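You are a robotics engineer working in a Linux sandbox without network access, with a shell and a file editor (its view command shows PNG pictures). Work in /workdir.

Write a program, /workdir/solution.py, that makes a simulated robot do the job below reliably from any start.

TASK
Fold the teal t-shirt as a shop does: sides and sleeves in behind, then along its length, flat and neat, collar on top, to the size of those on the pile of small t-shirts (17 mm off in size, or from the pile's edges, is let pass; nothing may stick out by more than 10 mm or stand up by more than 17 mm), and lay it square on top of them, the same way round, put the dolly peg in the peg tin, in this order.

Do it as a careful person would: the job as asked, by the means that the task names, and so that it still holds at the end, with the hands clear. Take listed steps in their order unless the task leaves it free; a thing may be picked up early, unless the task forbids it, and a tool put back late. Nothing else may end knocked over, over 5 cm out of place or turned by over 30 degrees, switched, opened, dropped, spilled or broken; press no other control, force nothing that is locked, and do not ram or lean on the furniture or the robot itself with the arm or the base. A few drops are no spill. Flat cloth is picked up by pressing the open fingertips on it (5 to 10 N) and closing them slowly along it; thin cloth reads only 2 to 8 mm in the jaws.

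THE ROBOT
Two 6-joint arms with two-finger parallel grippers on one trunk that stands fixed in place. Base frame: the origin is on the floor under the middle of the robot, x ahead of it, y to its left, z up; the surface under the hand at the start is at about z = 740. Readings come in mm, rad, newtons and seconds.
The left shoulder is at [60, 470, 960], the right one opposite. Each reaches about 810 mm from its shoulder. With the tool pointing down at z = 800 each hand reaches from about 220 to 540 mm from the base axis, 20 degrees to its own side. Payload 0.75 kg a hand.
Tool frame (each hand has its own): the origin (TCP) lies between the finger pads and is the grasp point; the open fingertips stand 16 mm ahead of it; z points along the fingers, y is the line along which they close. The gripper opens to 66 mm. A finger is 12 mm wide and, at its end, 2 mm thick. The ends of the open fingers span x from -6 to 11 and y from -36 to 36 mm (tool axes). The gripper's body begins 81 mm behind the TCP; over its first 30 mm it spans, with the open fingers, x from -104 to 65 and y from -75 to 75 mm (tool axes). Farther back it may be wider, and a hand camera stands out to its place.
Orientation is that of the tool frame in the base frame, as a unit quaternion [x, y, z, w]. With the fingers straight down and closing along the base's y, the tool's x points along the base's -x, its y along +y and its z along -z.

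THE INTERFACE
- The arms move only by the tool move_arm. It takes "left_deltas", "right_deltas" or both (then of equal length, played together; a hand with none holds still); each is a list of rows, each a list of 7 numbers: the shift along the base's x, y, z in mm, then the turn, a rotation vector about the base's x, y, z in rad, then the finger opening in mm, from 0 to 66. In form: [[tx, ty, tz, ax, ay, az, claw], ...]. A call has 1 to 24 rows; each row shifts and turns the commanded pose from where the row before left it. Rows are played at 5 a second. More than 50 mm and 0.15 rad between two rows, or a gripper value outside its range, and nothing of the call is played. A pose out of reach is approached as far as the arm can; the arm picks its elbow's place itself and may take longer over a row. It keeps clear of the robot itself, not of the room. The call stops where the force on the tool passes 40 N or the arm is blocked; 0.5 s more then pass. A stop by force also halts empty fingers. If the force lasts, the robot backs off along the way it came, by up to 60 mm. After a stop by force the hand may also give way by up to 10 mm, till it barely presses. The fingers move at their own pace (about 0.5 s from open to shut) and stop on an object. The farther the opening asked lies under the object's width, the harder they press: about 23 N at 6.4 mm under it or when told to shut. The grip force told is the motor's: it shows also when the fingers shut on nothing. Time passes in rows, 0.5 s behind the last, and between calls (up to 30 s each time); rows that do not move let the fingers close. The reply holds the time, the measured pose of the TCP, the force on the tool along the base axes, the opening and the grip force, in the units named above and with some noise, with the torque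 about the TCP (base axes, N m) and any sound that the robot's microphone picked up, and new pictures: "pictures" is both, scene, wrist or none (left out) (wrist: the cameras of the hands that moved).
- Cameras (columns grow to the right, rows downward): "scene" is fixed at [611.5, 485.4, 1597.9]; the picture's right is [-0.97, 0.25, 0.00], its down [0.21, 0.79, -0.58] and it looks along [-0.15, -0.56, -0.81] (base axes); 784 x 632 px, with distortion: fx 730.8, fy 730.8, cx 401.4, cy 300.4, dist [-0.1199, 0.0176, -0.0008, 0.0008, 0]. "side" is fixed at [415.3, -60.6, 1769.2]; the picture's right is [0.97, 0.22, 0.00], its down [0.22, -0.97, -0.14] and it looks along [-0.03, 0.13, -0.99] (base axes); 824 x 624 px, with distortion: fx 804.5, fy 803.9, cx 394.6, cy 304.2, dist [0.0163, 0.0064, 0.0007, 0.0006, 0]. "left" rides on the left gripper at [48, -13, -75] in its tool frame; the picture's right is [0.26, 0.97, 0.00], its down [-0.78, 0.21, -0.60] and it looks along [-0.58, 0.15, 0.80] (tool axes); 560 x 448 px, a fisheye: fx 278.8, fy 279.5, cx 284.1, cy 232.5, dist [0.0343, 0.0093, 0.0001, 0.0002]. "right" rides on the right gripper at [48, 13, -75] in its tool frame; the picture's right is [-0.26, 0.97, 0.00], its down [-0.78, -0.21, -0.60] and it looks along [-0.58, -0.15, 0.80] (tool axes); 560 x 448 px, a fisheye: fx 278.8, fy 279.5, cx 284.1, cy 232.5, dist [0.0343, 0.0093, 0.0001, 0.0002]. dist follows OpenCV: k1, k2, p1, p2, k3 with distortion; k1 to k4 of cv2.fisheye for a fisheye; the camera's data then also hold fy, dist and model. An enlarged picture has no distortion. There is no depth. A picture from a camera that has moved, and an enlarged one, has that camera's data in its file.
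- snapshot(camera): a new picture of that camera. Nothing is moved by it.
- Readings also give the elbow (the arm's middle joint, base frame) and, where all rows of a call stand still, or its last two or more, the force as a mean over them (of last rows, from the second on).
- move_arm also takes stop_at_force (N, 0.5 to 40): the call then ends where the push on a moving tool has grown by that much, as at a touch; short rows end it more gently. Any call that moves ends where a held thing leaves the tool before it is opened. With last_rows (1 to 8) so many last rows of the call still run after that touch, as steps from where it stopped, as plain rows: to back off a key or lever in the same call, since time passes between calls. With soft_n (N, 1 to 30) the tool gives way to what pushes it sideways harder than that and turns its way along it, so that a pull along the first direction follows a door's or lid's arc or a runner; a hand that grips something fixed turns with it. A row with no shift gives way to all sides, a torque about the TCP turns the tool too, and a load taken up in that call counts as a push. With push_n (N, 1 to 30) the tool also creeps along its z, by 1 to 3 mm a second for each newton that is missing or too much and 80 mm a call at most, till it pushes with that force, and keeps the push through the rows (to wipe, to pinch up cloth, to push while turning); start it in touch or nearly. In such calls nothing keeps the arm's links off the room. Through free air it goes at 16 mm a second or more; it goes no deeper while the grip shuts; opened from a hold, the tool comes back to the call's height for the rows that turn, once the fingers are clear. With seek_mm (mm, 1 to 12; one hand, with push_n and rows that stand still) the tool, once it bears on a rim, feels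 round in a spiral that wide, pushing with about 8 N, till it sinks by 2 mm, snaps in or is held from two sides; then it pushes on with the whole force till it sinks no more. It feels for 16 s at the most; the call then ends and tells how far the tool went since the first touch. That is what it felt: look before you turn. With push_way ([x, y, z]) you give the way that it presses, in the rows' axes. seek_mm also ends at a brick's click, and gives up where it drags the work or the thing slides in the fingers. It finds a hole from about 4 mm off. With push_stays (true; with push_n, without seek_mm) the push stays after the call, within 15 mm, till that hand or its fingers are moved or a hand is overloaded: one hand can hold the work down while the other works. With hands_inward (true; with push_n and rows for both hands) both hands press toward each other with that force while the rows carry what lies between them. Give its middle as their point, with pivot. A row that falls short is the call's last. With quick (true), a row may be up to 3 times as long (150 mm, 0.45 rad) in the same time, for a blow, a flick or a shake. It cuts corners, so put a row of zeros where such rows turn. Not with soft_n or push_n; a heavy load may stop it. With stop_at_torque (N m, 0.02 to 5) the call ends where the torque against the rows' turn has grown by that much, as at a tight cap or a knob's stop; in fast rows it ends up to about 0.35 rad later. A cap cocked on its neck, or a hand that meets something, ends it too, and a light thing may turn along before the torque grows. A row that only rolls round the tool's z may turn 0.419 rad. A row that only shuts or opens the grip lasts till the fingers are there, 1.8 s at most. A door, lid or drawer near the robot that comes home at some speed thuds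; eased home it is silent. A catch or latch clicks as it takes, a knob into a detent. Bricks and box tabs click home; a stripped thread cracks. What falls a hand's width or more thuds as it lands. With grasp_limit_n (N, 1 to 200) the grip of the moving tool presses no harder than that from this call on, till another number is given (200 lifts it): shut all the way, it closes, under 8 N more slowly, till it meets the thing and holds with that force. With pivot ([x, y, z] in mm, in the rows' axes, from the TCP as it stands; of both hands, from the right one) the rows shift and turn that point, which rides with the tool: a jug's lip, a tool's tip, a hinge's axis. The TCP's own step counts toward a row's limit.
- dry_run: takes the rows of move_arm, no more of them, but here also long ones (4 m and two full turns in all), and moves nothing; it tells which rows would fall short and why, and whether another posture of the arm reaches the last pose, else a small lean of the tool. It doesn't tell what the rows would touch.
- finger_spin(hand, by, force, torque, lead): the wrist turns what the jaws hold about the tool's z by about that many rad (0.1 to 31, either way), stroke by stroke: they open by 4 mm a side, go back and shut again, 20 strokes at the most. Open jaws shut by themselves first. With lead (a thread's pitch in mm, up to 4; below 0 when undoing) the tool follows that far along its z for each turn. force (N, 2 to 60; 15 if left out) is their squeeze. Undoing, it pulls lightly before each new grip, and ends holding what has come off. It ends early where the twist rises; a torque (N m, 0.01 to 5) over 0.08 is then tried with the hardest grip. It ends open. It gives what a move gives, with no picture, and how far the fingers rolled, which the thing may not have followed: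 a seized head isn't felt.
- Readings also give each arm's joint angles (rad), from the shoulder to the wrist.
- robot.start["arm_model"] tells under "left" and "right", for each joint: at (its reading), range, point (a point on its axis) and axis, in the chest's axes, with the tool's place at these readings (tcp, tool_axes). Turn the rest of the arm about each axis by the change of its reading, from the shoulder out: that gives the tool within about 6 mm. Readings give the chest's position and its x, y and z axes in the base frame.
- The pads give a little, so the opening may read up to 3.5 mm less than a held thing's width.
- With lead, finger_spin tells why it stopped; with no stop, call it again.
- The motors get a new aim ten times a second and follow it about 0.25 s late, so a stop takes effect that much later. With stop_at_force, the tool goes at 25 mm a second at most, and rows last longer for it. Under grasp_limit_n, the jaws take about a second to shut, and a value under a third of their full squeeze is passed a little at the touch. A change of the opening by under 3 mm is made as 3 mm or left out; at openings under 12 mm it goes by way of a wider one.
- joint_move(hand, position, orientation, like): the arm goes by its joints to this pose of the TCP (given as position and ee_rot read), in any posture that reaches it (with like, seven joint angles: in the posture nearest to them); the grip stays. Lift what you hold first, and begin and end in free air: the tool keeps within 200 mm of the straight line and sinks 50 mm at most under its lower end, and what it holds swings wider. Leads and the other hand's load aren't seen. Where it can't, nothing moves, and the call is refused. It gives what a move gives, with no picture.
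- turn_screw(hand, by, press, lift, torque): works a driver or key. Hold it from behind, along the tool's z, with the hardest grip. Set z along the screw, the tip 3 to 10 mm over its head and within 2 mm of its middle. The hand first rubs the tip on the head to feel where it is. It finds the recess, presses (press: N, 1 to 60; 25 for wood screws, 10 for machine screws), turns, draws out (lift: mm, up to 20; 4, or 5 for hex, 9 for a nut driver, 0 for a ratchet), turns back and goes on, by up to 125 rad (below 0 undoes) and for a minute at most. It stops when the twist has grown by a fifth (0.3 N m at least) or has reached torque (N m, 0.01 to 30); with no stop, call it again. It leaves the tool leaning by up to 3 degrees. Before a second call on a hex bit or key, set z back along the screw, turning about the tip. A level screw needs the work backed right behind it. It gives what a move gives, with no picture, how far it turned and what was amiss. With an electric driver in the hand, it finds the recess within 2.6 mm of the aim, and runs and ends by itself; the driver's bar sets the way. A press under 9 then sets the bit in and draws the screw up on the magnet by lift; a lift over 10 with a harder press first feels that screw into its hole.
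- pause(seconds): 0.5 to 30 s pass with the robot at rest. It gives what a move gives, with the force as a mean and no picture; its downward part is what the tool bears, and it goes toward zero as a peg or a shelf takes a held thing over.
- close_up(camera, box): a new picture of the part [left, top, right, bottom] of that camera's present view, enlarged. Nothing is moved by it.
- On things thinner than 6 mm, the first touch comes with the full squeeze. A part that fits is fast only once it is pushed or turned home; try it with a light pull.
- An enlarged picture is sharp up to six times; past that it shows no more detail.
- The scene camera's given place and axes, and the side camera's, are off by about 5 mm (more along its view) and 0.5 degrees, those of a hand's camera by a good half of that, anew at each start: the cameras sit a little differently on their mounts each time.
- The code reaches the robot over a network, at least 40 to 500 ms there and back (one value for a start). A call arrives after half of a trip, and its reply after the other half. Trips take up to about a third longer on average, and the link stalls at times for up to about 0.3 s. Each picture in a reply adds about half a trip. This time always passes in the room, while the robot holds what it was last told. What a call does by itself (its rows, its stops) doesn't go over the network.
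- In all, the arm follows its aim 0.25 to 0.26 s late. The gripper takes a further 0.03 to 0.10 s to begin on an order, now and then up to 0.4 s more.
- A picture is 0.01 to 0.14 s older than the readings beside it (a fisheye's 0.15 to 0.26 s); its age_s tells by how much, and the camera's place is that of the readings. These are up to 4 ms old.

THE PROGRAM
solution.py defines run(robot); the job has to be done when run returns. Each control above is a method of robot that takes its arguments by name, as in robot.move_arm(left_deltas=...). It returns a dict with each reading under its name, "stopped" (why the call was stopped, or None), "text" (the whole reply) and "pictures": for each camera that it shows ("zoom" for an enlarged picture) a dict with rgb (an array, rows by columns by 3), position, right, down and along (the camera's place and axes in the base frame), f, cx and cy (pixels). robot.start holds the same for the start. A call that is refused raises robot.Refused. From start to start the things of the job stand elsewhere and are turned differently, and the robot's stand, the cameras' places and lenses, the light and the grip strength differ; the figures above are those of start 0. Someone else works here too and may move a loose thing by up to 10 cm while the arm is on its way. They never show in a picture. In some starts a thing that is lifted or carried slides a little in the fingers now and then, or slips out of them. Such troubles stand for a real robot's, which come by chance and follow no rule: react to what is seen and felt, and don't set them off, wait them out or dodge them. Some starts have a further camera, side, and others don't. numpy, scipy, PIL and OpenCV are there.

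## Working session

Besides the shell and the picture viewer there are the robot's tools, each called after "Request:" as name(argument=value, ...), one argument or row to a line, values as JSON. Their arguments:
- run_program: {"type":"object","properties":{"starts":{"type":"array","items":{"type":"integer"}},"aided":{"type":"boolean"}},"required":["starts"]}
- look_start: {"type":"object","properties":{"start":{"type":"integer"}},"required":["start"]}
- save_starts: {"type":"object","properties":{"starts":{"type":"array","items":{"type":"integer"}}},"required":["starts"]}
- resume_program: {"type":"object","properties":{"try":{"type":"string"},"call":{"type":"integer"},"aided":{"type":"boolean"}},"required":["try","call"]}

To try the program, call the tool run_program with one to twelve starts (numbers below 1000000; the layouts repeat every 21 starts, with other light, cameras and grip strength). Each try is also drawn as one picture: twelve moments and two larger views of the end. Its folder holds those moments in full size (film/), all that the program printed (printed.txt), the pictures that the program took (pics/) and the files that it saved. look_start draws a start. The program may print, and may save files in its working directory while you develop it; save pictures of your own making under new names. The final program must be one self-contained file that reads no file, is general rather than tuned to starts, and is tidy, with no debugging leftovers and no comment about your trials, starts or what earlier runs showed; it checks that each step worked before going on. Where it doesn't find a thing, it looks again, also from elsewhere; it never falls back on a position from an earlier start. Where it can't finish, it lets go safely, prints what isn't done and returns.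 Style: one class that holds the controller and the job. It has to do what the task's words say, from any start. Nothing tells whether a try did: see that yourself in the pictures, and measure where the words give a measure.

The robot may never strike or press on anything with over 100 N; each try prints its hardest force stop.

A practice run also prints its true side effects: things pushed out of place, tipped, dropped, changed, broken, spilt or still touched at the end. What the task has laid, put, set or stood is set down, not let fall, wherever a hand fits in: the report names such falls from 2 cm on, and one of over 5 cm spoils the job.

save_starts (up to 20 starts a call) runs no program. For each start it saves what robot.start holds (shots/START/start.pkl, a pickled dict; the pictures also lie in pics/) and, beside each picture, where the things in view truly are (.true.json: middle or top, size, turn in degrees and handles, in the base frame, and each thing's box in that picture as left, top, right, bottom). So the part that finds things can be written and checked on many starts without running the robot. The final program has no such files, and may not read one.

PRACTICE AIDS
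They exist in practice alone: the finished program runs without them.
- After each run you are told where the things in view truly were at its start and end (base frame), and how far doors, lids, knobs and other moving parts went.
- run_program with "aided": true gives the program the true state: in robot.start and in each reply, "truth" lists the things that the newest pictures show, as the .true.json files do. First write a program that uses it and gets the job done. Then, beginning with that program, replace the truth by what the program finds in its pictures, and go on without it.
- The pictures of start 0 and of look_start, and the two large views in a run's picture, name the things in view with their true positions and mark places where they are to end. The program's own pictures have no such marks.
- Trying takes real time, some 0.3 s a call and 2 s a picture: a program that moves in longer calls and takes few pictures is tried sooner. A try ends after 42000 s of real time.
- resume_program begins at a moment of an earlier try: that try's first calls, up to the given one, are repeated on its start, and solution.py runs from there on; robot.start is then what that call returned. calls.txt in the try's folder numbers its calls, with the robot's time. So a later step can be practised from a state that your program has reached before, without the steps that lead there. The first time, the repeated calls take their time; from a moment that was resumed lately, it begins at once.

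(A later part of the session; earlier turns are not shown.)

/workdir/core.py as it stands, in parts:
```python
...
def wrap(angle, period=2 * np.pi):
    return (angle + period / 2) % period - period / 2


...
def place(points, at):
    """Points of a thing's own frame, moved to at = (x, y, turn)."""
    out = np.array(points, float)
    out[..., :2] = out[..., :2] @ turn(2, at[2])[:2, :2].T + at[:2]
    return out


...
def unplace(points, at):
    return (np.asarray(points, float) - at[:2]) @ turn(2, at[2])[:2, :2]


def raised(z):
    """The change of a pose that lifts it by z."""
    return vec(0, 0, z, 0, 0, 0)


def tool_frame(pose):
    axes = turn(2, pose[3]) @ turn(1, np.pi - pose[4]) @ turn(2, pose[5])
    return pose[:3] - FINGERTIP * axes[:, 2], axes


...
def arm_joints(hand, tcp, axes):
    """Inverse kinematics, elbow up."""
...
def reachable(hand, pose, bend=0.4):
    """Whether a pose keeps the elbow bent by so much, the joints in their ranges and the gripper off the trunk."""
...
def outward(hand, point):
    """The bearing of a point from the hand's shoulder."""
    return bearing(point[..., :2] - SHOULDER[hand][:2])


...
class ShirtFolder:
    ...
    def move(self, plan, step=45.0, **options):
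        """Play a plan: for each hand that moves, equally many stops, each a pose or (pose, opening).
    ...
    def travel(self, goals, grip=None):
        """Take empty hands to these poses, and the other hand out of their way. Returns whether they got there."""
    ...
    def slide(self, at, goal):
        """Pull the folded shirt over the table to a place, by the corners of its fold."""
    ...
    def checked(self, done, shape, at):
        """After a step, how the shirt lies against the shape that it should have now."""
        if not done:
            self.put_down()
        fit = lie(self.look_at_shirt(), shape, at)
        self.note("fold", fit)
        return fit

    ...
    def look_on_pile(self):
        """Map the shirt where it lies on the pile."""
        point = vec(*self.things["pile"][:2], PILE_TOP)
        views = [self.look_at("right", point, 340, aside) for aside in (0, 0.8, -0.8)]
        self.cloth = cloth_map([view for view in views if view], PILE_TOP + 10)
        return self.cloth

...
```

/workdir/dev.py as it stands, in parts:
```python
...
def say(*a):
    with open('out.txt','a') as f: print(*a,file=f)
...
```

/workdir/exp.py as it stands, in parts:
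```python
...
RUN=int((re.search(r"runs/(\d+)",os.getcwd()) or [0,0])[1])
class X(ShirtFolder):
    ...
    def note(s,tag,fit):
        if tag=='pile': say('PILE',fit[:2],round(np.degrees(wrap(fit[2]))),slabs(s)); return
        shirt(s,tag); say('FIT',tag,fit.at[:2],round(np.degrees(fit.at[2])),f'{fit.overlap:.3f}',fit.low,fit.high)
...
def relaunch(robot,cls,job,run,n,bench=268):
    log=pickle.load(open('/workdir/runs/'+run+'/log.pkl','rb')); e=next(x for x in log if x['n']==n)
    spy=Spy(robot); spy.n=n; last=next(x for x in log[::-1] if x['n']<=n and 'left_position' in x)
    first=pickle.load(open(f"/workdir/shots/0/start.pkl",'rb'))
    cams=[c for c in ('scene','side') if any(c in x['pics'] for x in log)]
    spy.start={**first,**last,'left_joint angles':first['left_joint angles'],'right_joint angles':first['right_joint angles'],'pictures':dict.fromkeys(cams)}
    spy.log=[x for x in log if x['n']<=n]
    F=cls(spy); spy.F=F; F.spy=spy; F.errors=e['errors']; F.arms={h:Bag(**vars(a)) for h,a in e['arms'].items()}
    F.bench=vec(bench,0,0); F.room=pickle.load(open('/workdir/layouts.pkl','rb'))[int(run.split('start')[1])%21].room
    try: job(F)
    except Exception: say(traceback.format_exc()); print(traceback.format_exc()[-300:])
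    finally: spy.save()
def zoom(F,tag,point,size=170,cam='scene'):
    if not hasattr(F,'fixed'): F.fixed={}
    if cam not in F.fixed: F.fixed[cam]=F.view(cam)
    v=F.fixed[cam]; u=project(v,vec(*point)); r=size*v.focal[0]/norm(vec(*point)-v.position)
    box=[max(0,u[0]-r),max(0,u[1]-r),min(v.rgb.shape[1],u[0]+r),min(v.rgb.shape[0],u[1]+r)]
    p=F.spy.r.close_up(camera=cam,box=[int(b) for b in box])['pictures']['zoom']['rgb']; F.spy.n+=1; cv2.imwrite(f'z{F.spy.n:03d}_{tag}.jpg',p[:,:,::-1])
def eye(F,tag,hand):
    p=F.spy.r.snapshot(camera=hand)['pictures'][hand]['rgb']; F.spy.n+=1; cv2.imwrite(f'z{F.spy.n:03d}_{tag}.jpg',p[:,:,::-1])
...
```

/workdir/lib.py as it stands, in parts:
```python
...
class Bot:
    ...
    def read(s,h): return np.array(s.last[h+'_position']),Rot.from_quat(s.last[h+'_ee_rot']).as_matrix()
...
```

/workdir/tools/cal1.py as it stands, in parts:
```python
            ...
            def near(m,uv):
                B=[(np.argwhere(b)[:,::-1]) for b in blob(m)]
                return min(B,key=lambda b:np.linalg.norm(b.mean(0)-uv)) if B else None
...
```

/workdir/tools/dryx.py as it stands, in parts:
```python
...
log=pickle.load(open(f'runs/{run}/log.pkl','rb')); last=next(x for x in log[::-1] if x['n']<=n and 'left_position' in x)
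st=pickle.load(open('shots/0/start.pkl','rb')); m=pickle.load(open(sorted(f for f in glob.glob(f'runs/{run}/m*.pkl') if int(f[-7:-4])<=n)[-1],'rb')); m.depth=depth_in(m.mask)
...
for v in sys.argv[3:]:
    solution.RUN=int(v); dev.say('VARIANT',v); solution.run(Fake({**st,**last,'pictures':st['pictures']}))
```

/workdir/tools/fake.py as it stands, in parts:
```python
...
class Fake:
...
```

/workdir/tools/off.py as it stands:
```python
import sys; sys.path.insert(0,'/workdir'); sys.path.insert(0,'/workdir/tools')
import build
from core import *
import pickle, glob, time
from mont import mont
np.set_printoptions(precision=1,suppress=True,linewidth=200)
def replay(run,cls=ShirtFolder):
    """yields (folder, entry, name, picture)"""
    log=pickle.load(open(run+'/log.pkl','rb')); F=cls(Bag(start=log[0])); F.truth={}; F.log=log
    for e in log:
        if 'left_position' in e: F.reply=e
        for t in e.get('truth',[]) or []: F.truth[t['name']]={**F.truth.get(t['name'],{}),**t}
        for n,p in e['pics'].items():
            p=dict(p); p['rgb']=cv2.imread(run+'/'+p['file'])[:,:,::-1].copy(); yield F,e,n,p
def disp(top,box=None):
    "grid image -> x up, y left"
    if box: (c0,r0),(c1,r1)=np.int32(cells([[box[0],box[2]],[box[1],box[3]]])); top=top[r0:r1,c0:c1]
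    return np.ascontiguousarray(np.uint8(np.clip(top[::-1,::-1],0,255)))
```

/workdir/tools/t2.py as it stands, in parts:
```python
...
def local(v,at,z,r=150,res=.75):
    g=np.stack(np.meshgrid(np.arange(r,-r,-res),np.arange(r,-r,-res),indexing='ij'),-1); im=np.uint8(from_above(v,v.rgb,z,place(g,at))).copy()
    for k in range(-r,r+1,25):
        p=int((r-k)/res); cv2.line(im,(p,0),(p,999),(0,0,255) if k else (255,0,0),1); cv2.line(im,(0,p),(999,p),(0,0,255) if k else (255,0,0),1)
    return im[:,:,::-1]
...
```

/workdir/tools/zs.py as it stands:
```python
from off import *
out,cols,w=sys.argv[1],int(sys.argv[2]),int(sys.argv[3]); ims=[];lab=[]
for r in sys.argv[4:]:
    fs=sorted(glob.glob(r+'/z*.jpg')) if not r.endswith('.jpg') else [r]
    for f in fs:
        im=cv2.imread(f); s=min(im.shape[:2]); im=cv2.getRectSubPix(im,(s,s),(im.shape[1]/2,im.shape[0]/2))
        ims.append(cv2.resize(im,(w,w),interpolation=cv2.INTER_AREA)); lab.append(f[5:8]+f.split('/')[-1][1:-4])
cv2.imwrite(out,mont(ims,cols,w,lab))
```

View /workdir/a.png

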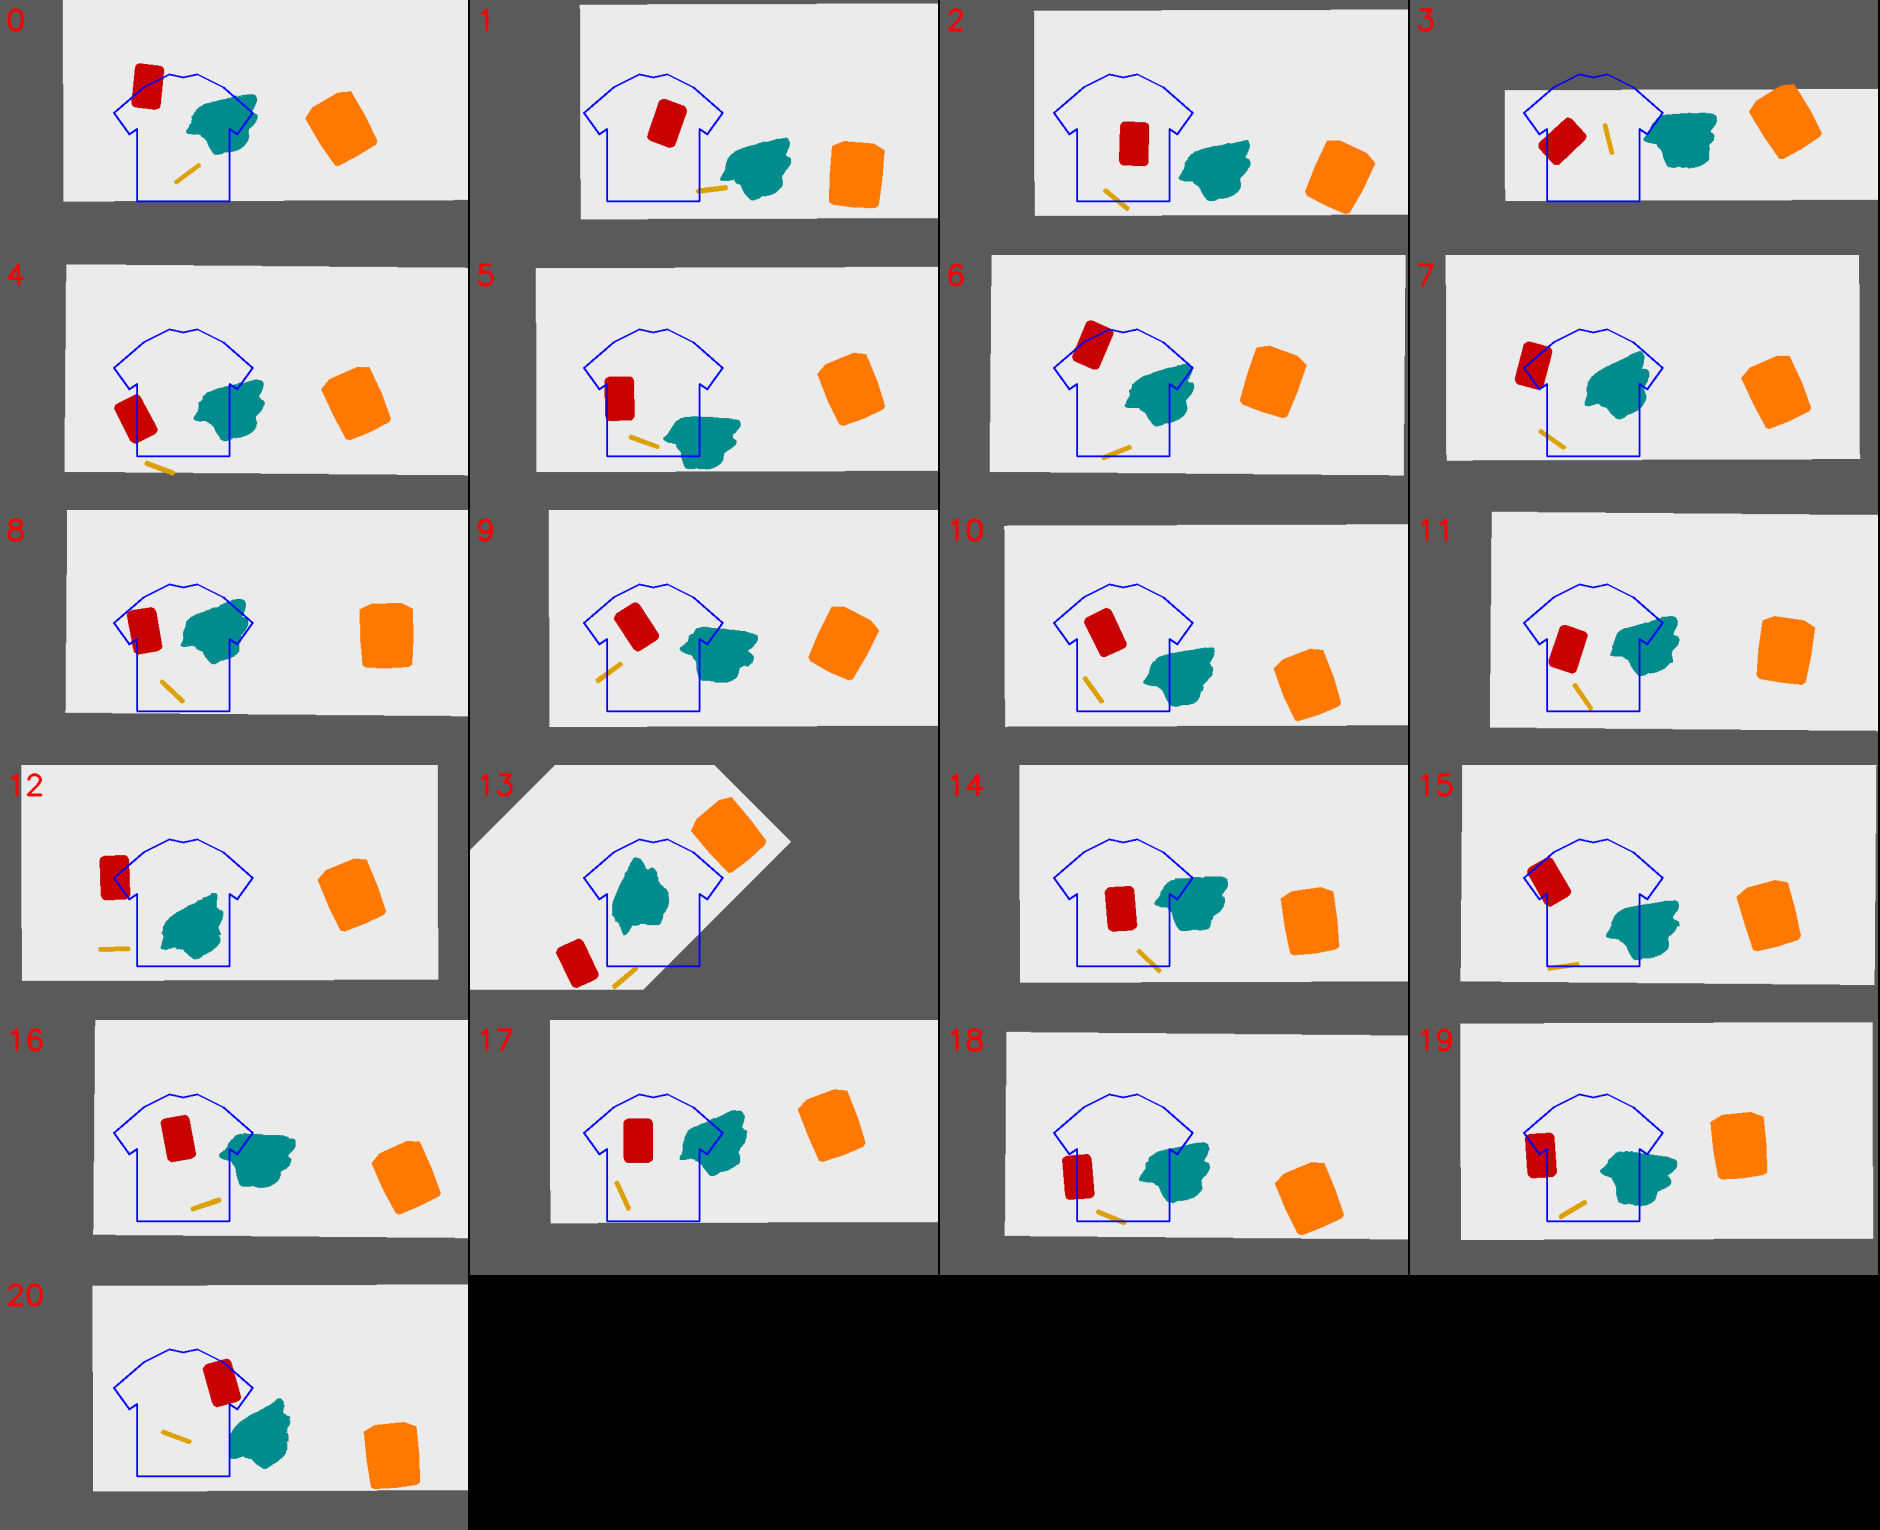

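```bash
cd /workdir && cp solution.py view/exp_clamp2.py && cp /tmp/exp_folds.py view/ && cat > solution.py <<'EOF'
import sys; sys.path.insert(0,'/workdir')
from exp import *
def scoop(F,fit,pile,face,under=32,T=.95):
    """face: bearing, in the package's frame, in which the fingers go in"""
    h='right'; O=62; mid_=(fit.low+fit.high)/2
    A=vec(*place(mid_,fit.at),fit.at[2]+face); local=unplace(F.cloth.outline,A); near=local[abs(local[:,1])<12,0]
    x0,x1=near.min(),local[:,0].max(); drop=x1-x0-under; say('edge',x0,x1,drop)
    # frame on the pile: x from the held edge toward the free one
    B=vec(*pile[:2],pile[2]-face); rest=PILE_TOP
    def P(inn,z,o,t,r): return vec(*place(vec(x0+inn+np.cos(t)*o/2,0,F.arms[h].floor+z+np.sin(t)*o/2),A),A[2],t,r)
    def Q(f,z,t,r,k): return vec(*place(vec(x0+under+f,0,rest+z),B),A[2]+wrap(B[2]+np.pi-A[2])+2*np.pi*k,-t,r)
    best=None
    for r,k in product((np.pi/2,-np.pi/2),(0,-1,1)):
        E=next((t for t in np.arange(1.25,0,-.05) if reachable(h,Q(0,10,t,r,k)) and reachable(h,Q(-40*np.sin(t),10+40*np.cos(t),t,r,k))),0)
        up=[P(under,40,0,.7,r),P(under+.35*drop,.75*drop,0,.25,r),P(under+.3*drop,drop+62+35,0,.0,r)]
        for p in up:
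            while not reachable(h,p,.6): p[:2]-=6*way(outward(h,p))
        over=[Q(drop+8,drop+35,0,r,k),Q(drop+8,drop-3,0,r,k)]
        for p in over:
            while not reachable(h,p,.6) and p[4]>-1.5: p[4]-=.05
        down=[Q(.55*drop,.6*drop,max(E*.4,-over[1][4]),r,k),Q(15,34,E*.9,r,k),Q(0,10,E,r,k)]
        path=[P(-15,0,O,T,r),P(under,2,0,.82,r),*up,*over,*down]
        fine=np.vstack([np.linspace(a,b,14) for a,b in zip(path,path[1:])]); q=np.array([arm_joints(h,*tool_frame(p)) for p in fine])
        cost=abs(np.diff(q[:,5])).sum()+10*sum(not reachable(h,p,.3) for p in fine); say('opt',r,k,E,cost)
        if best is None or cost<best[0]: best=cost,r,k,E,up,over,down
    _,r,k,E,up,over,down=best
    F.travel({h:P(-15,25,O,T,r)},O)
    F.move({h:[P(-15,-4,O,T,r)]},step=12); fl=F.tip(h)[2]-np.sin(T)*O/2; say('floor',F.arms[h].floor,fl); F.arms[h].floor=fl
    F.move({h:[P(-15,4,O,T,r),P(under-12,2.5,O,T,r)]},step=8); zoom(F,'under',vec(*A[:2],760))
    F.move({h:[(P(under-12*o/O,2.5,o,.82+(T-.82)*o/O,r),o) for o in(46,32,18,0)]},step=15); F.move({h:[None]}); zoom(F,'shut',vec(*A[:2],760))
    F.move({h:up},step=30); zoom(F,'hang',F.tip(h)-vec(0,0,80))
    F.move({h:over[:1]},step=35); zoom(F,'over',F.tip(h)-vec(0,0,80))
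    F.move({h:over[1:]+down},step=22); zoom(F,'laid',vec(*pile[:2],810))
    out=Q(-45*np.sin(E),10+45*np.cos(E),E,r,k)
    F.move({h:[(None,24),out,out+raised(80)]},step=12)
def job(F):
    pile=F.things['pile']=vec(374,-682,np.radians(-5))
    fit=F.checked(True,FOLDED,vec(580,-2,0))
    scoop(F,fit,pile,(0,np.pi/2)[RUN%2])
    F.note('onpile',lie(F.look_on_pile(),FOLDED,pile)); zoom(F,'end',vec(*pile[:2],810)); eye(F,'end','right')
def run(robot): relaunch(robot,X,job,'023_start22',193)
EOF
sed -i "s/e=next(x for x in log if x\['n'\]==n)/e=next(x for x in log[::-1] if x['n']<=n)/" exp.py
python tools/dryx.py 023_start22 193 25 26 2>&1 | cut -c1-200 | tail -20; cut -c1-200 /tmp/fk/out.txt | grep -av look_from
```

```text
JOINT right [598.  -95.7 749.8] [ 0.4 -0.2  0.6  1.1  1.  -0.2] [ 0.4 -0.1  0.6  1.1  1.  -0.2]
JOINT right [598.1 -95.7 744.3] [ 0.4 -0.1  0.6  1.1  1.  -0.2] [ 0.4 -0.1  0.6  1.1  1.  -0.2]
JOINT right [595.  -85.  743.6] [ 0.4 -0.1  0.6  1.1  1.  -0.2] [ 0.4 -0.1  0.6  1.1  0.9 -0.1]
JOINT right [594.8 -78.1 743.2] [ 0.4 -0.1  0.6  1.1  0.9 -0.1] [ 0.4 -0.1  0.5  1.1  0.9 -0.1]
JOINT right [594.8 -71.  743.1] [ 0.4 -0.1  0.5  1.1  0.9 -0.1] [ 0.4 -0.1  0.5  1.1  0.9 -0.1]
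JOINT right [594.7 -63.9 743.1] [ 0.4 -0.1  0.5  1.1  0.9 -0.1] [ 0.4 -0.1  0.5  1.   1.  -0.1]
JOINT right [594.6 -56.8 743. ] [ 0.4 -0.1  0.5  1.   1.  -0.1] [ 0.4 -0.   0.4  1.   1.  -0. ]
JOINT right [594.7 -57.3 736.6] [ 0.4 -0.   0.4  1.   1.  -0. ] [ 0.5 -0.   0.4  1.   1.   0. ]
JOINT right [594.7 -58.  731.2] [ 0.5 -0.   0.4  1.   1.   0. ] [ 0.5 -0.   0.4  0.9  1.   0. ]
JOINT right [594.8 -59.1 726.1] [ 0.5 -0.   0.4  0.9  1.   0. ] [ 0.5 -0.   0.3  0.9  1.   0.1]
JOINT right [594.8 -60.9 719.8] [ 0.5 -0.   0.3  0.9  1.   0.1] [0.5 0.  0.3 0.8 1.  0.1]
JOINT right [594.8 -60.9 719.8] [0.5 0.  0.3 0.8 1.  0.1] [0.5 0.  0.3 0.8 1.  0.1]
JOINT right [594.6 -60.8 766.4] [0.5 0.  0.3 0.8 1.  0.1] [ 0.5 -0.1  0.4  0.8  1.   0.1]
VARIANT 25
edge -89.06238798547255 89.07071149945475 146.1330994849273
opt 1.5707963267948966 0 1.25 174.29343086581946
opt 1.5707963267948966 -1 1.25 193.31536513311713
opt 1.5707963267948966 1 1.25 195.62183132778557
opt -1.5707963267948966 0 1.25 422.9921379551207
opt -1.5707963267948966 -1 1.25 390.4238305112496
opt -1.5707963267948966 1 1.25 423.54685113035833
#195 scoop/travel t=5.6 real=0 l:[ 303.  466. 1059.] t0.0 e=[  3.  -4. -21.] Fz=3 g=62.0 r:[589. -87. 757.] t0.9 e=[  9.  -0. -34.] Fz=3 g=62.0
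#196 job/scoop t=6.7 real=0 r:[588. -87. 742.] t0.9 e=[  9.  -1. -20.] Fz=20 g=62.0
floor 740.5809335905342 716.3594784646991
JOINT right [598.  -95.7 749.8] [ 0.4 -0.2  0.6  1.1  1.  -0.2] [ 0.4 -0.1  0.6  1.1  1.  -0.2]
JOINT right [598.1 -95.7 744.3] [ 0.4 -0.1  0.6  1.1  1.  -0.2] [ 0.4 -0.1  0.6  1.1  1.  -0.2]
JOINT right [595.  -85.  743.6] [ 0.4 -0.1  0.6  1.1  1.  -0.2] [ 0.4 -0.1  0.6  1.1  0.9 -0.1]
JOINT right [594.8 -78.1 743.2] [ 0.4 -0.1  0.6  1.1  0.9 -0.1] [ 0.4 -0.1  0.5  1.1  0.9 -0.1]
JOINT right [594.8 -71.  743.1] [ 0.4 -0.1  0.5  1.1  0.9 -0.1] [ 0.4 -0.1  0.5  1.1  0.9 -0.1]
JOINT right [594.7 -63.9 743.1] [ 0.4 -0.1  0.5  1.1  0.9 -0.1] [ 0.4 -0.1  0.5  1.   1.  -0.1]
JOINT right [594.6 -56.8 743. ] [ 0.4 -0.1  0.5  1.   1.  -0.1] [ 0.4 -0.   0.4  1.   1.  -0. ]
#197 job/scoop t=8.8 real=0 r:[585. -50. 741.] t0.9 e=[ 5.  2. -3.] Fz=43 g=62.0
ZOOM under
JOINT right [594.7 -57.3 736.6] [ 0.4 -0.   0.4  1.   1.  -0. ] [ 0.5 -0.   0.4  1.   1.   0. ]
JOINT right [594.7 -58.  731.2] [ 0.5 -0.   0.4  1.   1.   0. ] [ 0.5 -0.   0.4  0.9  1.   0. ]
JOINT right [594.8 -59.1 726.1] [ 0.5 -0.   0.4  0.9  1.   0. ] [ 0.5 -0.   0.3  0.9  1.   0.1]
JOINT right [594.8 -60.9 719.8] [ 0.5 -0.   0.3  0.9  1.   0.1] [0.5 0.  0.3 0.8 1.  0.1]
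#198 job/scoop t=10.1 real=0 r:[585. -56. 741.] t0.8 e=[ 5.  2. 22.] Fz=73 g=3
JOINT right [594.8 -60.9 719.8] [0.5 0.  0.3 0.8 1.  0.1] [0.5 0.  0.3 0.8 1.  0.1]
#199 job/scoop t=10.8 real=0 r:[585. -56. 741.] t0.8 e=[ 5.  2. 22.] Fz=73 g=3
ZOOM shut
JOINT right [594.6 -60.8 766.4] [0.5 0.  0.3 0.8 1.  0.1] [ 0.5 -0.1  0.4  0.8  1.   0.1]
#200 job/scoop t=13.9 real=0 r:[ 461. -122.  977.] t0.0 e=[ 8.  3. -7.] Fz=3 g=3
ZOOM hang
#201 job/scoop t=18.2 real=0 r:[ 374. -779.  956.] t0.0 e=[  8.  -0. -27.] Fz=3 g=3
ZOOM over
#202 job/scoop t=21.5 real=0 r:[ 387. -622.  787.] t-1.2 e=[  8.   3. -25.] Fz=3 g=3
ZOOM laid
#203 job/scoop t=24.4 real=0 r:[ 390. -579.  890.] t-1.2 e=[  8.   4. -16.] Fz=3 g=24.0
ZOOM end
VARIANT 26
edge -107.88767534262337 107.91013377158701 183.7978091142104
opt 1.5707963267948966 0 0.3499999999999992 222.75400887572334
opt 1.5707963267948966 -1 0.3499999999999992 256.46180028985
opt 1.5707963267948966 1 0.3499999999999992 243.66625736371566
opt -1.5707963267948966 0 0.5499999999999994 22.680173714905667
opt -1.5707963267948966 -1 0.5499999999999994 4.79247227266108
opt -1.5707963267948966 1 0.5499999999999994 32.694056507049325
#195 scoop/travel t=4.8 real=0 l:[ 380.  346. 1099.] t0.0 e=[  80. -124.   19.] Fz=3 g=62.0 r:[ 475. -101.  974.] t0.9 e=[  -0. -100.  183.] Fz=3 g=62.0
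#196 scoop/travel t=8.5 real=0 l:[ 303.  466. 1059.] t0.0 e=[  3.  -4. -21.] Fz=3 g=62.0 r:[481.   4. 759.] t0.9 e=[  6.   4. -32.] Fz=3 g=62.0
#197 job/scoop t=9.6 real=0 r:[481.   3. 745.] t0.9 e=[  6.   4. -16.] Fz=22 g=62.0
floor 740.5809335905342 720.2587618030987
#198 job/scoop t=11.5 real=0 r:[519.  -1. 745.] t0.9 e=[ 9. -0. -3.] Fz=40 g=62.0
ZOOM under
#199 job/scoop t=12.8 real=0 r:[512.  -1. 744.] t0.8 e=[ 9. -1. 22.] Fz=70 g=3
#200 job/scoop t=13.5 real=0 r:[512.  -1. 744.] t0.8 e=[ 9. -1. 22.] Fz=70 g=3
ZOOM shut
#201 job/scoop t=16.6 real=0 r:[ 437. -123. 1014.] t0.0 e=[ 9.  1. -7.] Fz=3 g=3
ZOOM hang
#202 job/scoop t=19.7 real=0 r:[ 466. -418. 1005.] t0.0 e=[-23. 274. -16.] Fz=3 g=3
#203 job/scoop t=22.6 real=0 r:[ 498. -691.  992.] t0.0 e=[  9.   1. -29.] Fz=3 g=3
ZOOM over
#204 job/scoop t=26.3 real=0 r:[ 303. -670.  784.] t-0.5 e=[  4.   5. -28.] Fz=3 g=3
ZOOM laid
#205 job/scoop t=29.2 real=0 r:[ 283. -673.  915.] t-0.5 e=[  8.   0. -15.] Fz=3 g=24.0
ZOOM end
```

```bash
cd /workdir && python - <<'EOF'
s=open('solution.py').read()
s=s.replace("F.arms[h].floor=fl","F.arms[h].floor=np.clip(fl,738,750)")
s=s.replace("    scoop(F,fit,pile,(0,np.pi/2)[RUN%2])","    if RUN%2==0: goal=vec(490,-20,0); F.STROKE=0; fit=F.checked(F.slide(fit.at,goal),FOLDED,goal)\n    scoop(F,fit,pile,(np.pi/2,0)[RUN%2])")
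open('solution.py','w').write(s)
s=open('tools/dryx.py').read()
s=s.replace("solution.run(Fake({**st,**last,'pictures':st['pictures']}))","R=Fake({**st,**last,'pictures':st['pictures']}); R.cmd={h:list(next(x for x in log[::-1] if x['n']<=n)['arms'][h].command) for h in HANDS}; solution.run(R)")
open('tools/dryx.py','w').write(s)
EOF
python tools/dryx.py 023_start22 193 25 26 2>&1 | cut -c1-200 | tail -20; cut -c1-200 /tmp/fk/out.txt | grep -a "opt\|scoop"
```

```text
opt 1.5707963267948966 0 0.3499999999999992 222.75400887572334
opt 1.5707963267948966 -1 0.3499999999999992 256.46180028985
opt 1.5707963267948966 1 0.3499999999999992 243.66625736371566
opt -1.5707963267948966 0 0.5499999999999994 22.680173714905667
opt -1.5707963267948966 -1 0.5499999999999994 4.79247227266108
opt -1.5707963267948966 1 0.5499999999999994 32.694056507049325
#195 scoop/travel t=4.8 real=0 l:[ 373.  351. 1121.] t0.0 e=[  73. -119.   41.] Fz=3 g=62.0 r:[ 466. -103.  995.] t0.9 e=[  -9. -102.  204.] Fz=3 g=62.0
#196 scoop/travel t=8.5 real=0 l:[ 296.  471. 1080.] t0.0 e=[-4.  1.  0.] Fz=3 g=62.0 r:[473.   1. 779.] t0.9 e=[ -2.   2. -11.] Fz=3 g=62.0
#197 job/scoop t=9.6 real=0 r:[472.   0. 750.] t0.9 e=[ -3.   1. -12.] Fz=3 g=62.0
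#198 job/scoop t=11.3 real=0 r:[510.  -4. 753.] t0.9 e=[  0.  -3. -13.] Fz=3 g=62.0
#199 job/scoop t=12.6 real=0 r:[504.  -4. 744.] t0.8 e=[-0. -3.  4.] Fz=23 g=3
#200 job/scoop t=13.3 real=0 r:[504.  -4. 744.] t0.8 e=[-0. -3.  4.] Fz=23 g=3
#201 job/scoop t=16.4 real=0 r:[ 428. -126. 1035.] t0.0 e=[-0. -2. 14.] Fz=3 g=3
#202 job/scoop t=19.5 real=0 r:[ 458. -420. 1026.] t0.0 e=[-32. 272.   5.] Fz=3 g=3
#203 job/scoop t=22.4 real=0 r:[ 491. -694. 1013.] t0.0 e=[ 1. -2. -7.] Fz=3 g=3
#204 job/scoop t=26.1 real=0 r:[ 294. -673.  806.] t-0.5 e=[-4.  2. -6.] Fz=3 g=3
#205 job/scoop t=29.0 real=0 r:[ 275. -676.  937.] t-0.5 e=[ 0. -3.  6.] Fz=3 g=24.0
opt 1.5707963267948966 0 1.25 4.813673265843107
opt 1.5707963267948966 -1 1.25 23.70779014367022
opt 1.5707963267948966 1 1.25 26.120455804964173
opt -1.5707963267948966 0 1.25 172.9993296428784
opt -1.5707963267948966 -1 1.25 130.30415761662638
opt -1.5707963267948966 1 1.25 153.56806969346133
#196 scoop/travel t=6.7 real=0 l:[ 296.  471. 1080.] t0.0 e=[-4.  1.  0.] Fz=3 g=62.0 r:[ 491. -107.  781.] t0.9 e=[  2.  -2. -10.] Fz=3 g=62.0
#197 job/scoop t=7.8 real=0 r:[ 491. -107.  752.] t0.9 e=[  1.  -2. -10.] Fz=3 g=62.0
#198 job/scoop t=9.5 real=0 r:[487. -70. 754.] t0.9 e=[ -2.   0. -11.] Fz=3 g=62.0
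#199 job/scoop t=10.8 real=0 r:[487. -76. 743.] t0.8 e=[-3. -0.  2.] Fz=19 g=3
#200 job/scoop t=11.5 real=0 r:[487. -76. 743.] t0.8 e=[-3. -0.  2.] Fz=19 g=3
#201 job/scoop t=14.4 real=0 r:[426. -96. 998.] t0.0 e=[-1.  1. 15.] Fz=3 g=3
#202 job/scoop t=18.9 real=0 r:[ 365. -782.  977.] t0.0 e=[-1. -3. -6.] Fz=3 g=3
#203 job/scoop t=22.2 real=0 r:[ 379. -625.  808.] t-1.2 e=[-0.  1. -4.] Fz=3 g=3
#204 job/scoop t=25.1 real=0 r:[ 381. -582.  911.] t-1.2 e=[-1.  1.  5.] Fz=3 g=24.0
```

Request:
resume_program(
  try="023_start22",
  call=193,
  aided=true,
)

```text
start 22: the program ran to its end; ended at 406 s after 31 calls; force stops 0; side effects: none; picture: runs/025_start22/film.png
truly, at the start (base frame, mm): teal t-shirt middle [397.0, -360.0, 766.0], its own corners (two of the hem, then the upper outer ends) [[414.0, -366.0, 741.0], [379.0, -309.0, 741.0], [357.0, -274.0, 745.0], [464.0, -432.0, 741.0]], the middle of its top edge [394.0, -245.0, 741.0], 24% lying open; dolly peg middle [321.0, -199.0, 747.0], turned -173.0 degrees; peg tin top [542.0, -46.0, 744.0], turned -109.0 degrees; peg tin middle [542.0, -46.0, 765.0], turned -109.0 degrees; folded orange t-shirt middle [374.0, -682.0, 792.0], turned -95.0 degrees; folded grey t-shirt middle [385.0, -688.0, 771.0], turned -94.0 degrees; folded yellow t-shirt middle [379.0, -684.0, 750.0], turned -96.0 degrees
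truly, at the end (base frame, mm): teal t-shirt middle [364.0, -671.0, 818.0], its own corners (two of the hem, then the upper outer ends) [[461.0, -620.0, 804.0], [450.0, -753.0, 813.0], [385.0, -638.0, 816.0], [345.0, -679.0, 807.0]], the middle of its top edge [469.0, -680.0, 804.0], 28% lying open; dolly peg middle [718.0, -417.0, 747.0], turned -104.0 degrees; peg tin top [802.0, -258.0, 744.0], turned -90.0 degrees; folded orange t-shirt middle [374.0, -682.0, 792.0], turned -95.0 degrees; folded grey t-shirt middle [384.0, -688.0, 771.0], turned -94.0 degrees; folded yellow t-shirt middle [379.0, -684.0, 750.0], turned -96.0 degrees
```

Request:
resume_program(
  try="023_start22",
  call=193,
  aided=true,
)

```text
start 22: the program ran to its end; ended at 401 s after 30 calls; force stops 0; side effects: child tee is still touched; picture: runs/026_start22/film.png
truly, at the start (base frame, mm): teal t-shirt middle [397.0, -360.0, 766.0], its own corners (two of the hem, then the upper outer ends) [[414.0, -366.0, 741.0], [379.0, -309.0, 741.0], [357.0, -274.0, 745.0], [464.0, -432.0, 741.0]], the middle of its top edge [394.0, -245.0, 741.0], 24% lying open; dolly peg middle [321.0, -199.0, 747.0], turned -173.0 degrees; peg tin top [542.0, -46.0, 744.0], turned -109.0 degrees; peg tin middle [542.0, -46.0, 765.0], turned -109.0 degrees; folded orange t-shirt middle [374.0, -682.0, 792.0], turned -95.0 degrees; folded grey t-shirt middle [385.0, -688.0, 771.0], turned -94.0 degrees; folded yellow t-shirt middle [379.0, -684.0, 750.0], turned -96.0 degrees
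truly, at the end (base frame, mm): teal t-shirt middle [358.0, -759.0, 915.0], its own corners (two of the hem, then the upper outer ends) [[447.0, -816.0, 968.0], [451.0, -730.0, 806.0], [405.0, -635.0, 810.0], [342.0, -743.0, 896.0]], the middle of its top edge [426.0, -814.0, 928.0], 19% lying open; dolly peg middle [718.0, -417.0, 747.0], turned -104.0 degrees; peg tin top [802.0, -258.0, 744.0], turned -90.0 degrees; folded orange t-shirt middle [374.0, -682.0, 792.0], turned -95.0 degrees; folded grey t-shirt middle [385.0, -688.0, 771.0], turned -94.0 degrees; folded yellow t-shirt middle [379.0, -684.0, 750.0], turned -96.0 degrees
])
      ~~~~~~~~~~~~~~~~^^^^^^^^^^^^^^^^^^^^^^^^^^^^^^^^^^^^^^
           ~~~~~~~~~~~~^^
Refused: 858 is not a number from 0 to 784
```

```bash
cd /workdir; for r in 025 026; do grep -av "look_from\|^opt" runs/${r}_start22/out.txt | cut -c1-220 | head -32; done; rm -f a.png && python tools/zs.py a.png 4 470 runs/025_start22 runs/026_start22
```

```text
==  fold n=198 area=35684 hid=0.00 duck=0 [[685.0, -56.0, 743.0], [643.0, 34.0, 750.0], [575.0, -31.0, 756.0], [550.0, 10.0, 764.0]] [674.0, -16.0, 742.0] 0.26 787.0
FIT fold [580.5  -1.2] 0 0.880 [-102.6  -90.8] [101.  101.7]
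edge -101.70531511459356 101.8128122346261 171.51812734921964
#199 scoop/travel t=364.8 real=4 l:[ 375.  347. 1119.] t0.0 e=[  75. -123.   39.] Fz=4 g=61.6 r:[ 471. -102. 1005.] t0.9 e=[ -10. -105.  214.] Fz=4 g=61.6
#200 scoop/travel t=368.6 real=3 l:[ 298.  469. 1080.] t0.0 e=[-2. -1.  0.] Fz=4 g=61.6 r:[480.   2. 788.] t0.9 e=[-1. -2. -3.] Fz=3 g=61.6
#201 job/scoop t=369.9 real=9 r:[481.   6. 766.] t0.9 e=[0. 2. 4.] Fz=11 g=61.2
floor 740.5809335905342 740.5378230389551
#202 job/scoop t=371.7 real=15 r:[516.   4. 766.] t0.9 e=[ 1.  1. -2.] Fz=5 g=61.6
#205 job/scoop t=373.6 real=21 r:[514.   5. 747.] t0.8 e=[4. 2. 4.] Fz=8 g=5.9
#206 job/scoop t=374.4 real=16 r:[514.   6. 747.] t0.8 e=[4. 2. 4.] Fz=8 g=5.9
#208 job/scoop t=377.8 real=49 r:[ 432. -118. 1009.] t0.0 e=[ 2.  2. -0.] Fz=-5 g=5.9
#210 job/scoop t=381.2 real=43 r:[ 457. -415. 1007.] t0.0 e=[-26. 277.  -1.] Fz=3 g=5.9
#211 job/scoop t=384.3 real=42 r:[ 485. -688. 1006.] t0.0 e=[ 1.  3. -2.] Fz=-6 g=5.9
#213 job/scoop t=387.9 real=65 r:[ 307. -673.  813.] t-0.6 e=[2. 2. 1.] Fz=5 g=5.9
#215 job/scoop t=391.4 real=28 r:[ 278. -673.  929.] t-0.6 e=[-1.  1. -0.] Fz=-8 g=23.8
==  onpile n=222 area=39768 hid=0.00 duck=1064 [[461.0, -620.0, 804.0], [450.0, -753.0, 813.0], [385.0, -638.0, 816.0], [345.0, -679.0, 807.0]] [469.0, -680.0, 804.0] 0.28 857.0
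FIT onpile [ 371.5 -678.1] -5 0.869 [-109.5 -117. ] [114.   93.9]
==  fold n=198 area=35732 hid=0.00 duck=0 [[685.0, -56.0, 743.0], [643.0, 34.0, 750.0], [575.0, -31.0, 756.0], [550.0, 10.0, 764.0]] [674.0, -16.0, 742.0] 0.26 787.0
FIT fold [580.   -0.8] -1 0.882 [-103.   -90.8] [102.8 100.2]
#199 pinch/travel t=363.9 real=3 l:[478. 140. 994.] t0.1 e=[-18.  55. 190.] Fz=-6 g=35.7 r:[ 482. -134.  992.] t-0.1 e=[-16. -57. 196.] Fz=-7 g=35.7
#200 pinch/travel t=366.9 real=2 l:[495.  82. 802.] t0.1 e=[-1. -3. -2.] Fz=3 g=35.7 r:[498. -79. 793.] t-0.1 e=[-0. -2. -4.] Fz=4 g=35.7
#203 slide/pinch t=369.2 real=18 l:[495.  93. 755.] t0.1 e=[ 3. -2. 11.] Fz=12 g=41.3 r:[490. -85. 745.] t-0.1 e=[ 2. -0.  8.] Fz=13 g=41.3
#204 slide/pinch t=370.4 real=21 l:[496.  90. 755.] t0.1 e=[ 4. -5. 11.] Fz=12 g=4.2 r:[491. -83. 745.] t-0.1 e=[4. 2. 9.] Fz=12 g=5.2
#205 slide/lead t=372.2 real=34 l:[412.  64. 763.] t0.1 e=[-1. -0.  3.] Fz=-4 g=3.8 r:[410. -96. 753.] t-0.1 e=[1. 0. 1.] Fz=-3 g=4.9
#206 slide/release t=373.8 real=21 l:[411.  64. 812.] t0.1 e=[-1. -1.  2.] Fz=-5 g=25.9 r:[410. -95. 802.] t-0.1 e=[ 0.  1. -0.] Fz=-6 g=25.9
==  fold n=211 area=36600 hid=0.00 duck=0 [[592.0, -75.0, 744.0], [550.0, 19.0, 749.0], [485.0, -49.0, 756.0], [458.0, -8.0, 764.0]] [584.0, -34.0, 742.0] 0.26 788.0
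FIT fold [487.6 -19.6] -1 0.891 [-106.2  -92.5] [109.1 101.3]
edge -96.90988665136858 96.9098866513686 161.8197733027372
#212 scoop/travel t=386.1 real=3 l:[ 298.  470. 1081.] t0.0 e=[-2. -0.  1.] Fz=4 g=61.9 r:[ 488. -109.  789.] t0.9 e=[ 0. -0. -2.] Fz=4 g=61.9
#213 job/scoop t=387.3 real=1 r:[ 489. -110.  764.] t0.9 e=[ 1. -1.  3.] Fz=12 g=61.2
floor 740.5809335905342 739.259013988718
#214 job/scoop t=389.2 real=8 r:[488. -74. 765.] t0.9 e=[-1.  0. -2.] Fz=5 g=61.9
#217 job/scoop t=391.5 real=22 r:[489. -75. 746.] t0.8 e=[1. 5. 5.] Fz=9 g=8.4
#218 job/scoop t=392.4 real=12 r:[489. -75. 746.] t0.8 e=[1. 5. 5.] Fz=9 g=8.4
#220 job/scoop t=395.9 real=36 r:[421. -99. 999.] t0.0 e=[-1.  1. -0.] Fz=-4 g=7.7
#222 job/scoop t=400.7 real=51 r:[ 364. -784.  997.] t0.0 e=[-1.  2. -2.] Fz=-5 g=7.7
Traceback (most recent call last):
  File "/workdir/exp.py", line 21, in relaunch
    try: job(F)
         ~~~^^^
  File "solution.py", line 40, in job
    scoop(F,fit,pile,(np.pi/2,0)[RUN%2])
    ~~~~~^^^^^^^^^^^^^^^^^^^^^^^^^^^^^^^
  File "solution.py", line 32, in scoop
    F.move({h:over[:1]},step=35); zoom(F,'over',F.tip(h)-vec(0,0,80))
                                  ~~~~^^^^^^^^^^^^^^^^^^^^^^^^^^^^^^^
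  File "/workdir/exp.py", line 29, in zoom
    p=F.spy.r.close_up(camera=cam,box=[int(b) for b in box])['pictures']['zoom']['rgb']; F.spy.n+=1; cv2.imwrite(f'z{F.spy.n:03d}_{tag}.jpg',p[:,:,::-1])
      ~~~~~~~~~~~~~~~~^^^^^^^^^^^^^^^^^^^^^^^^^^^^^^^^^^^^^^
```

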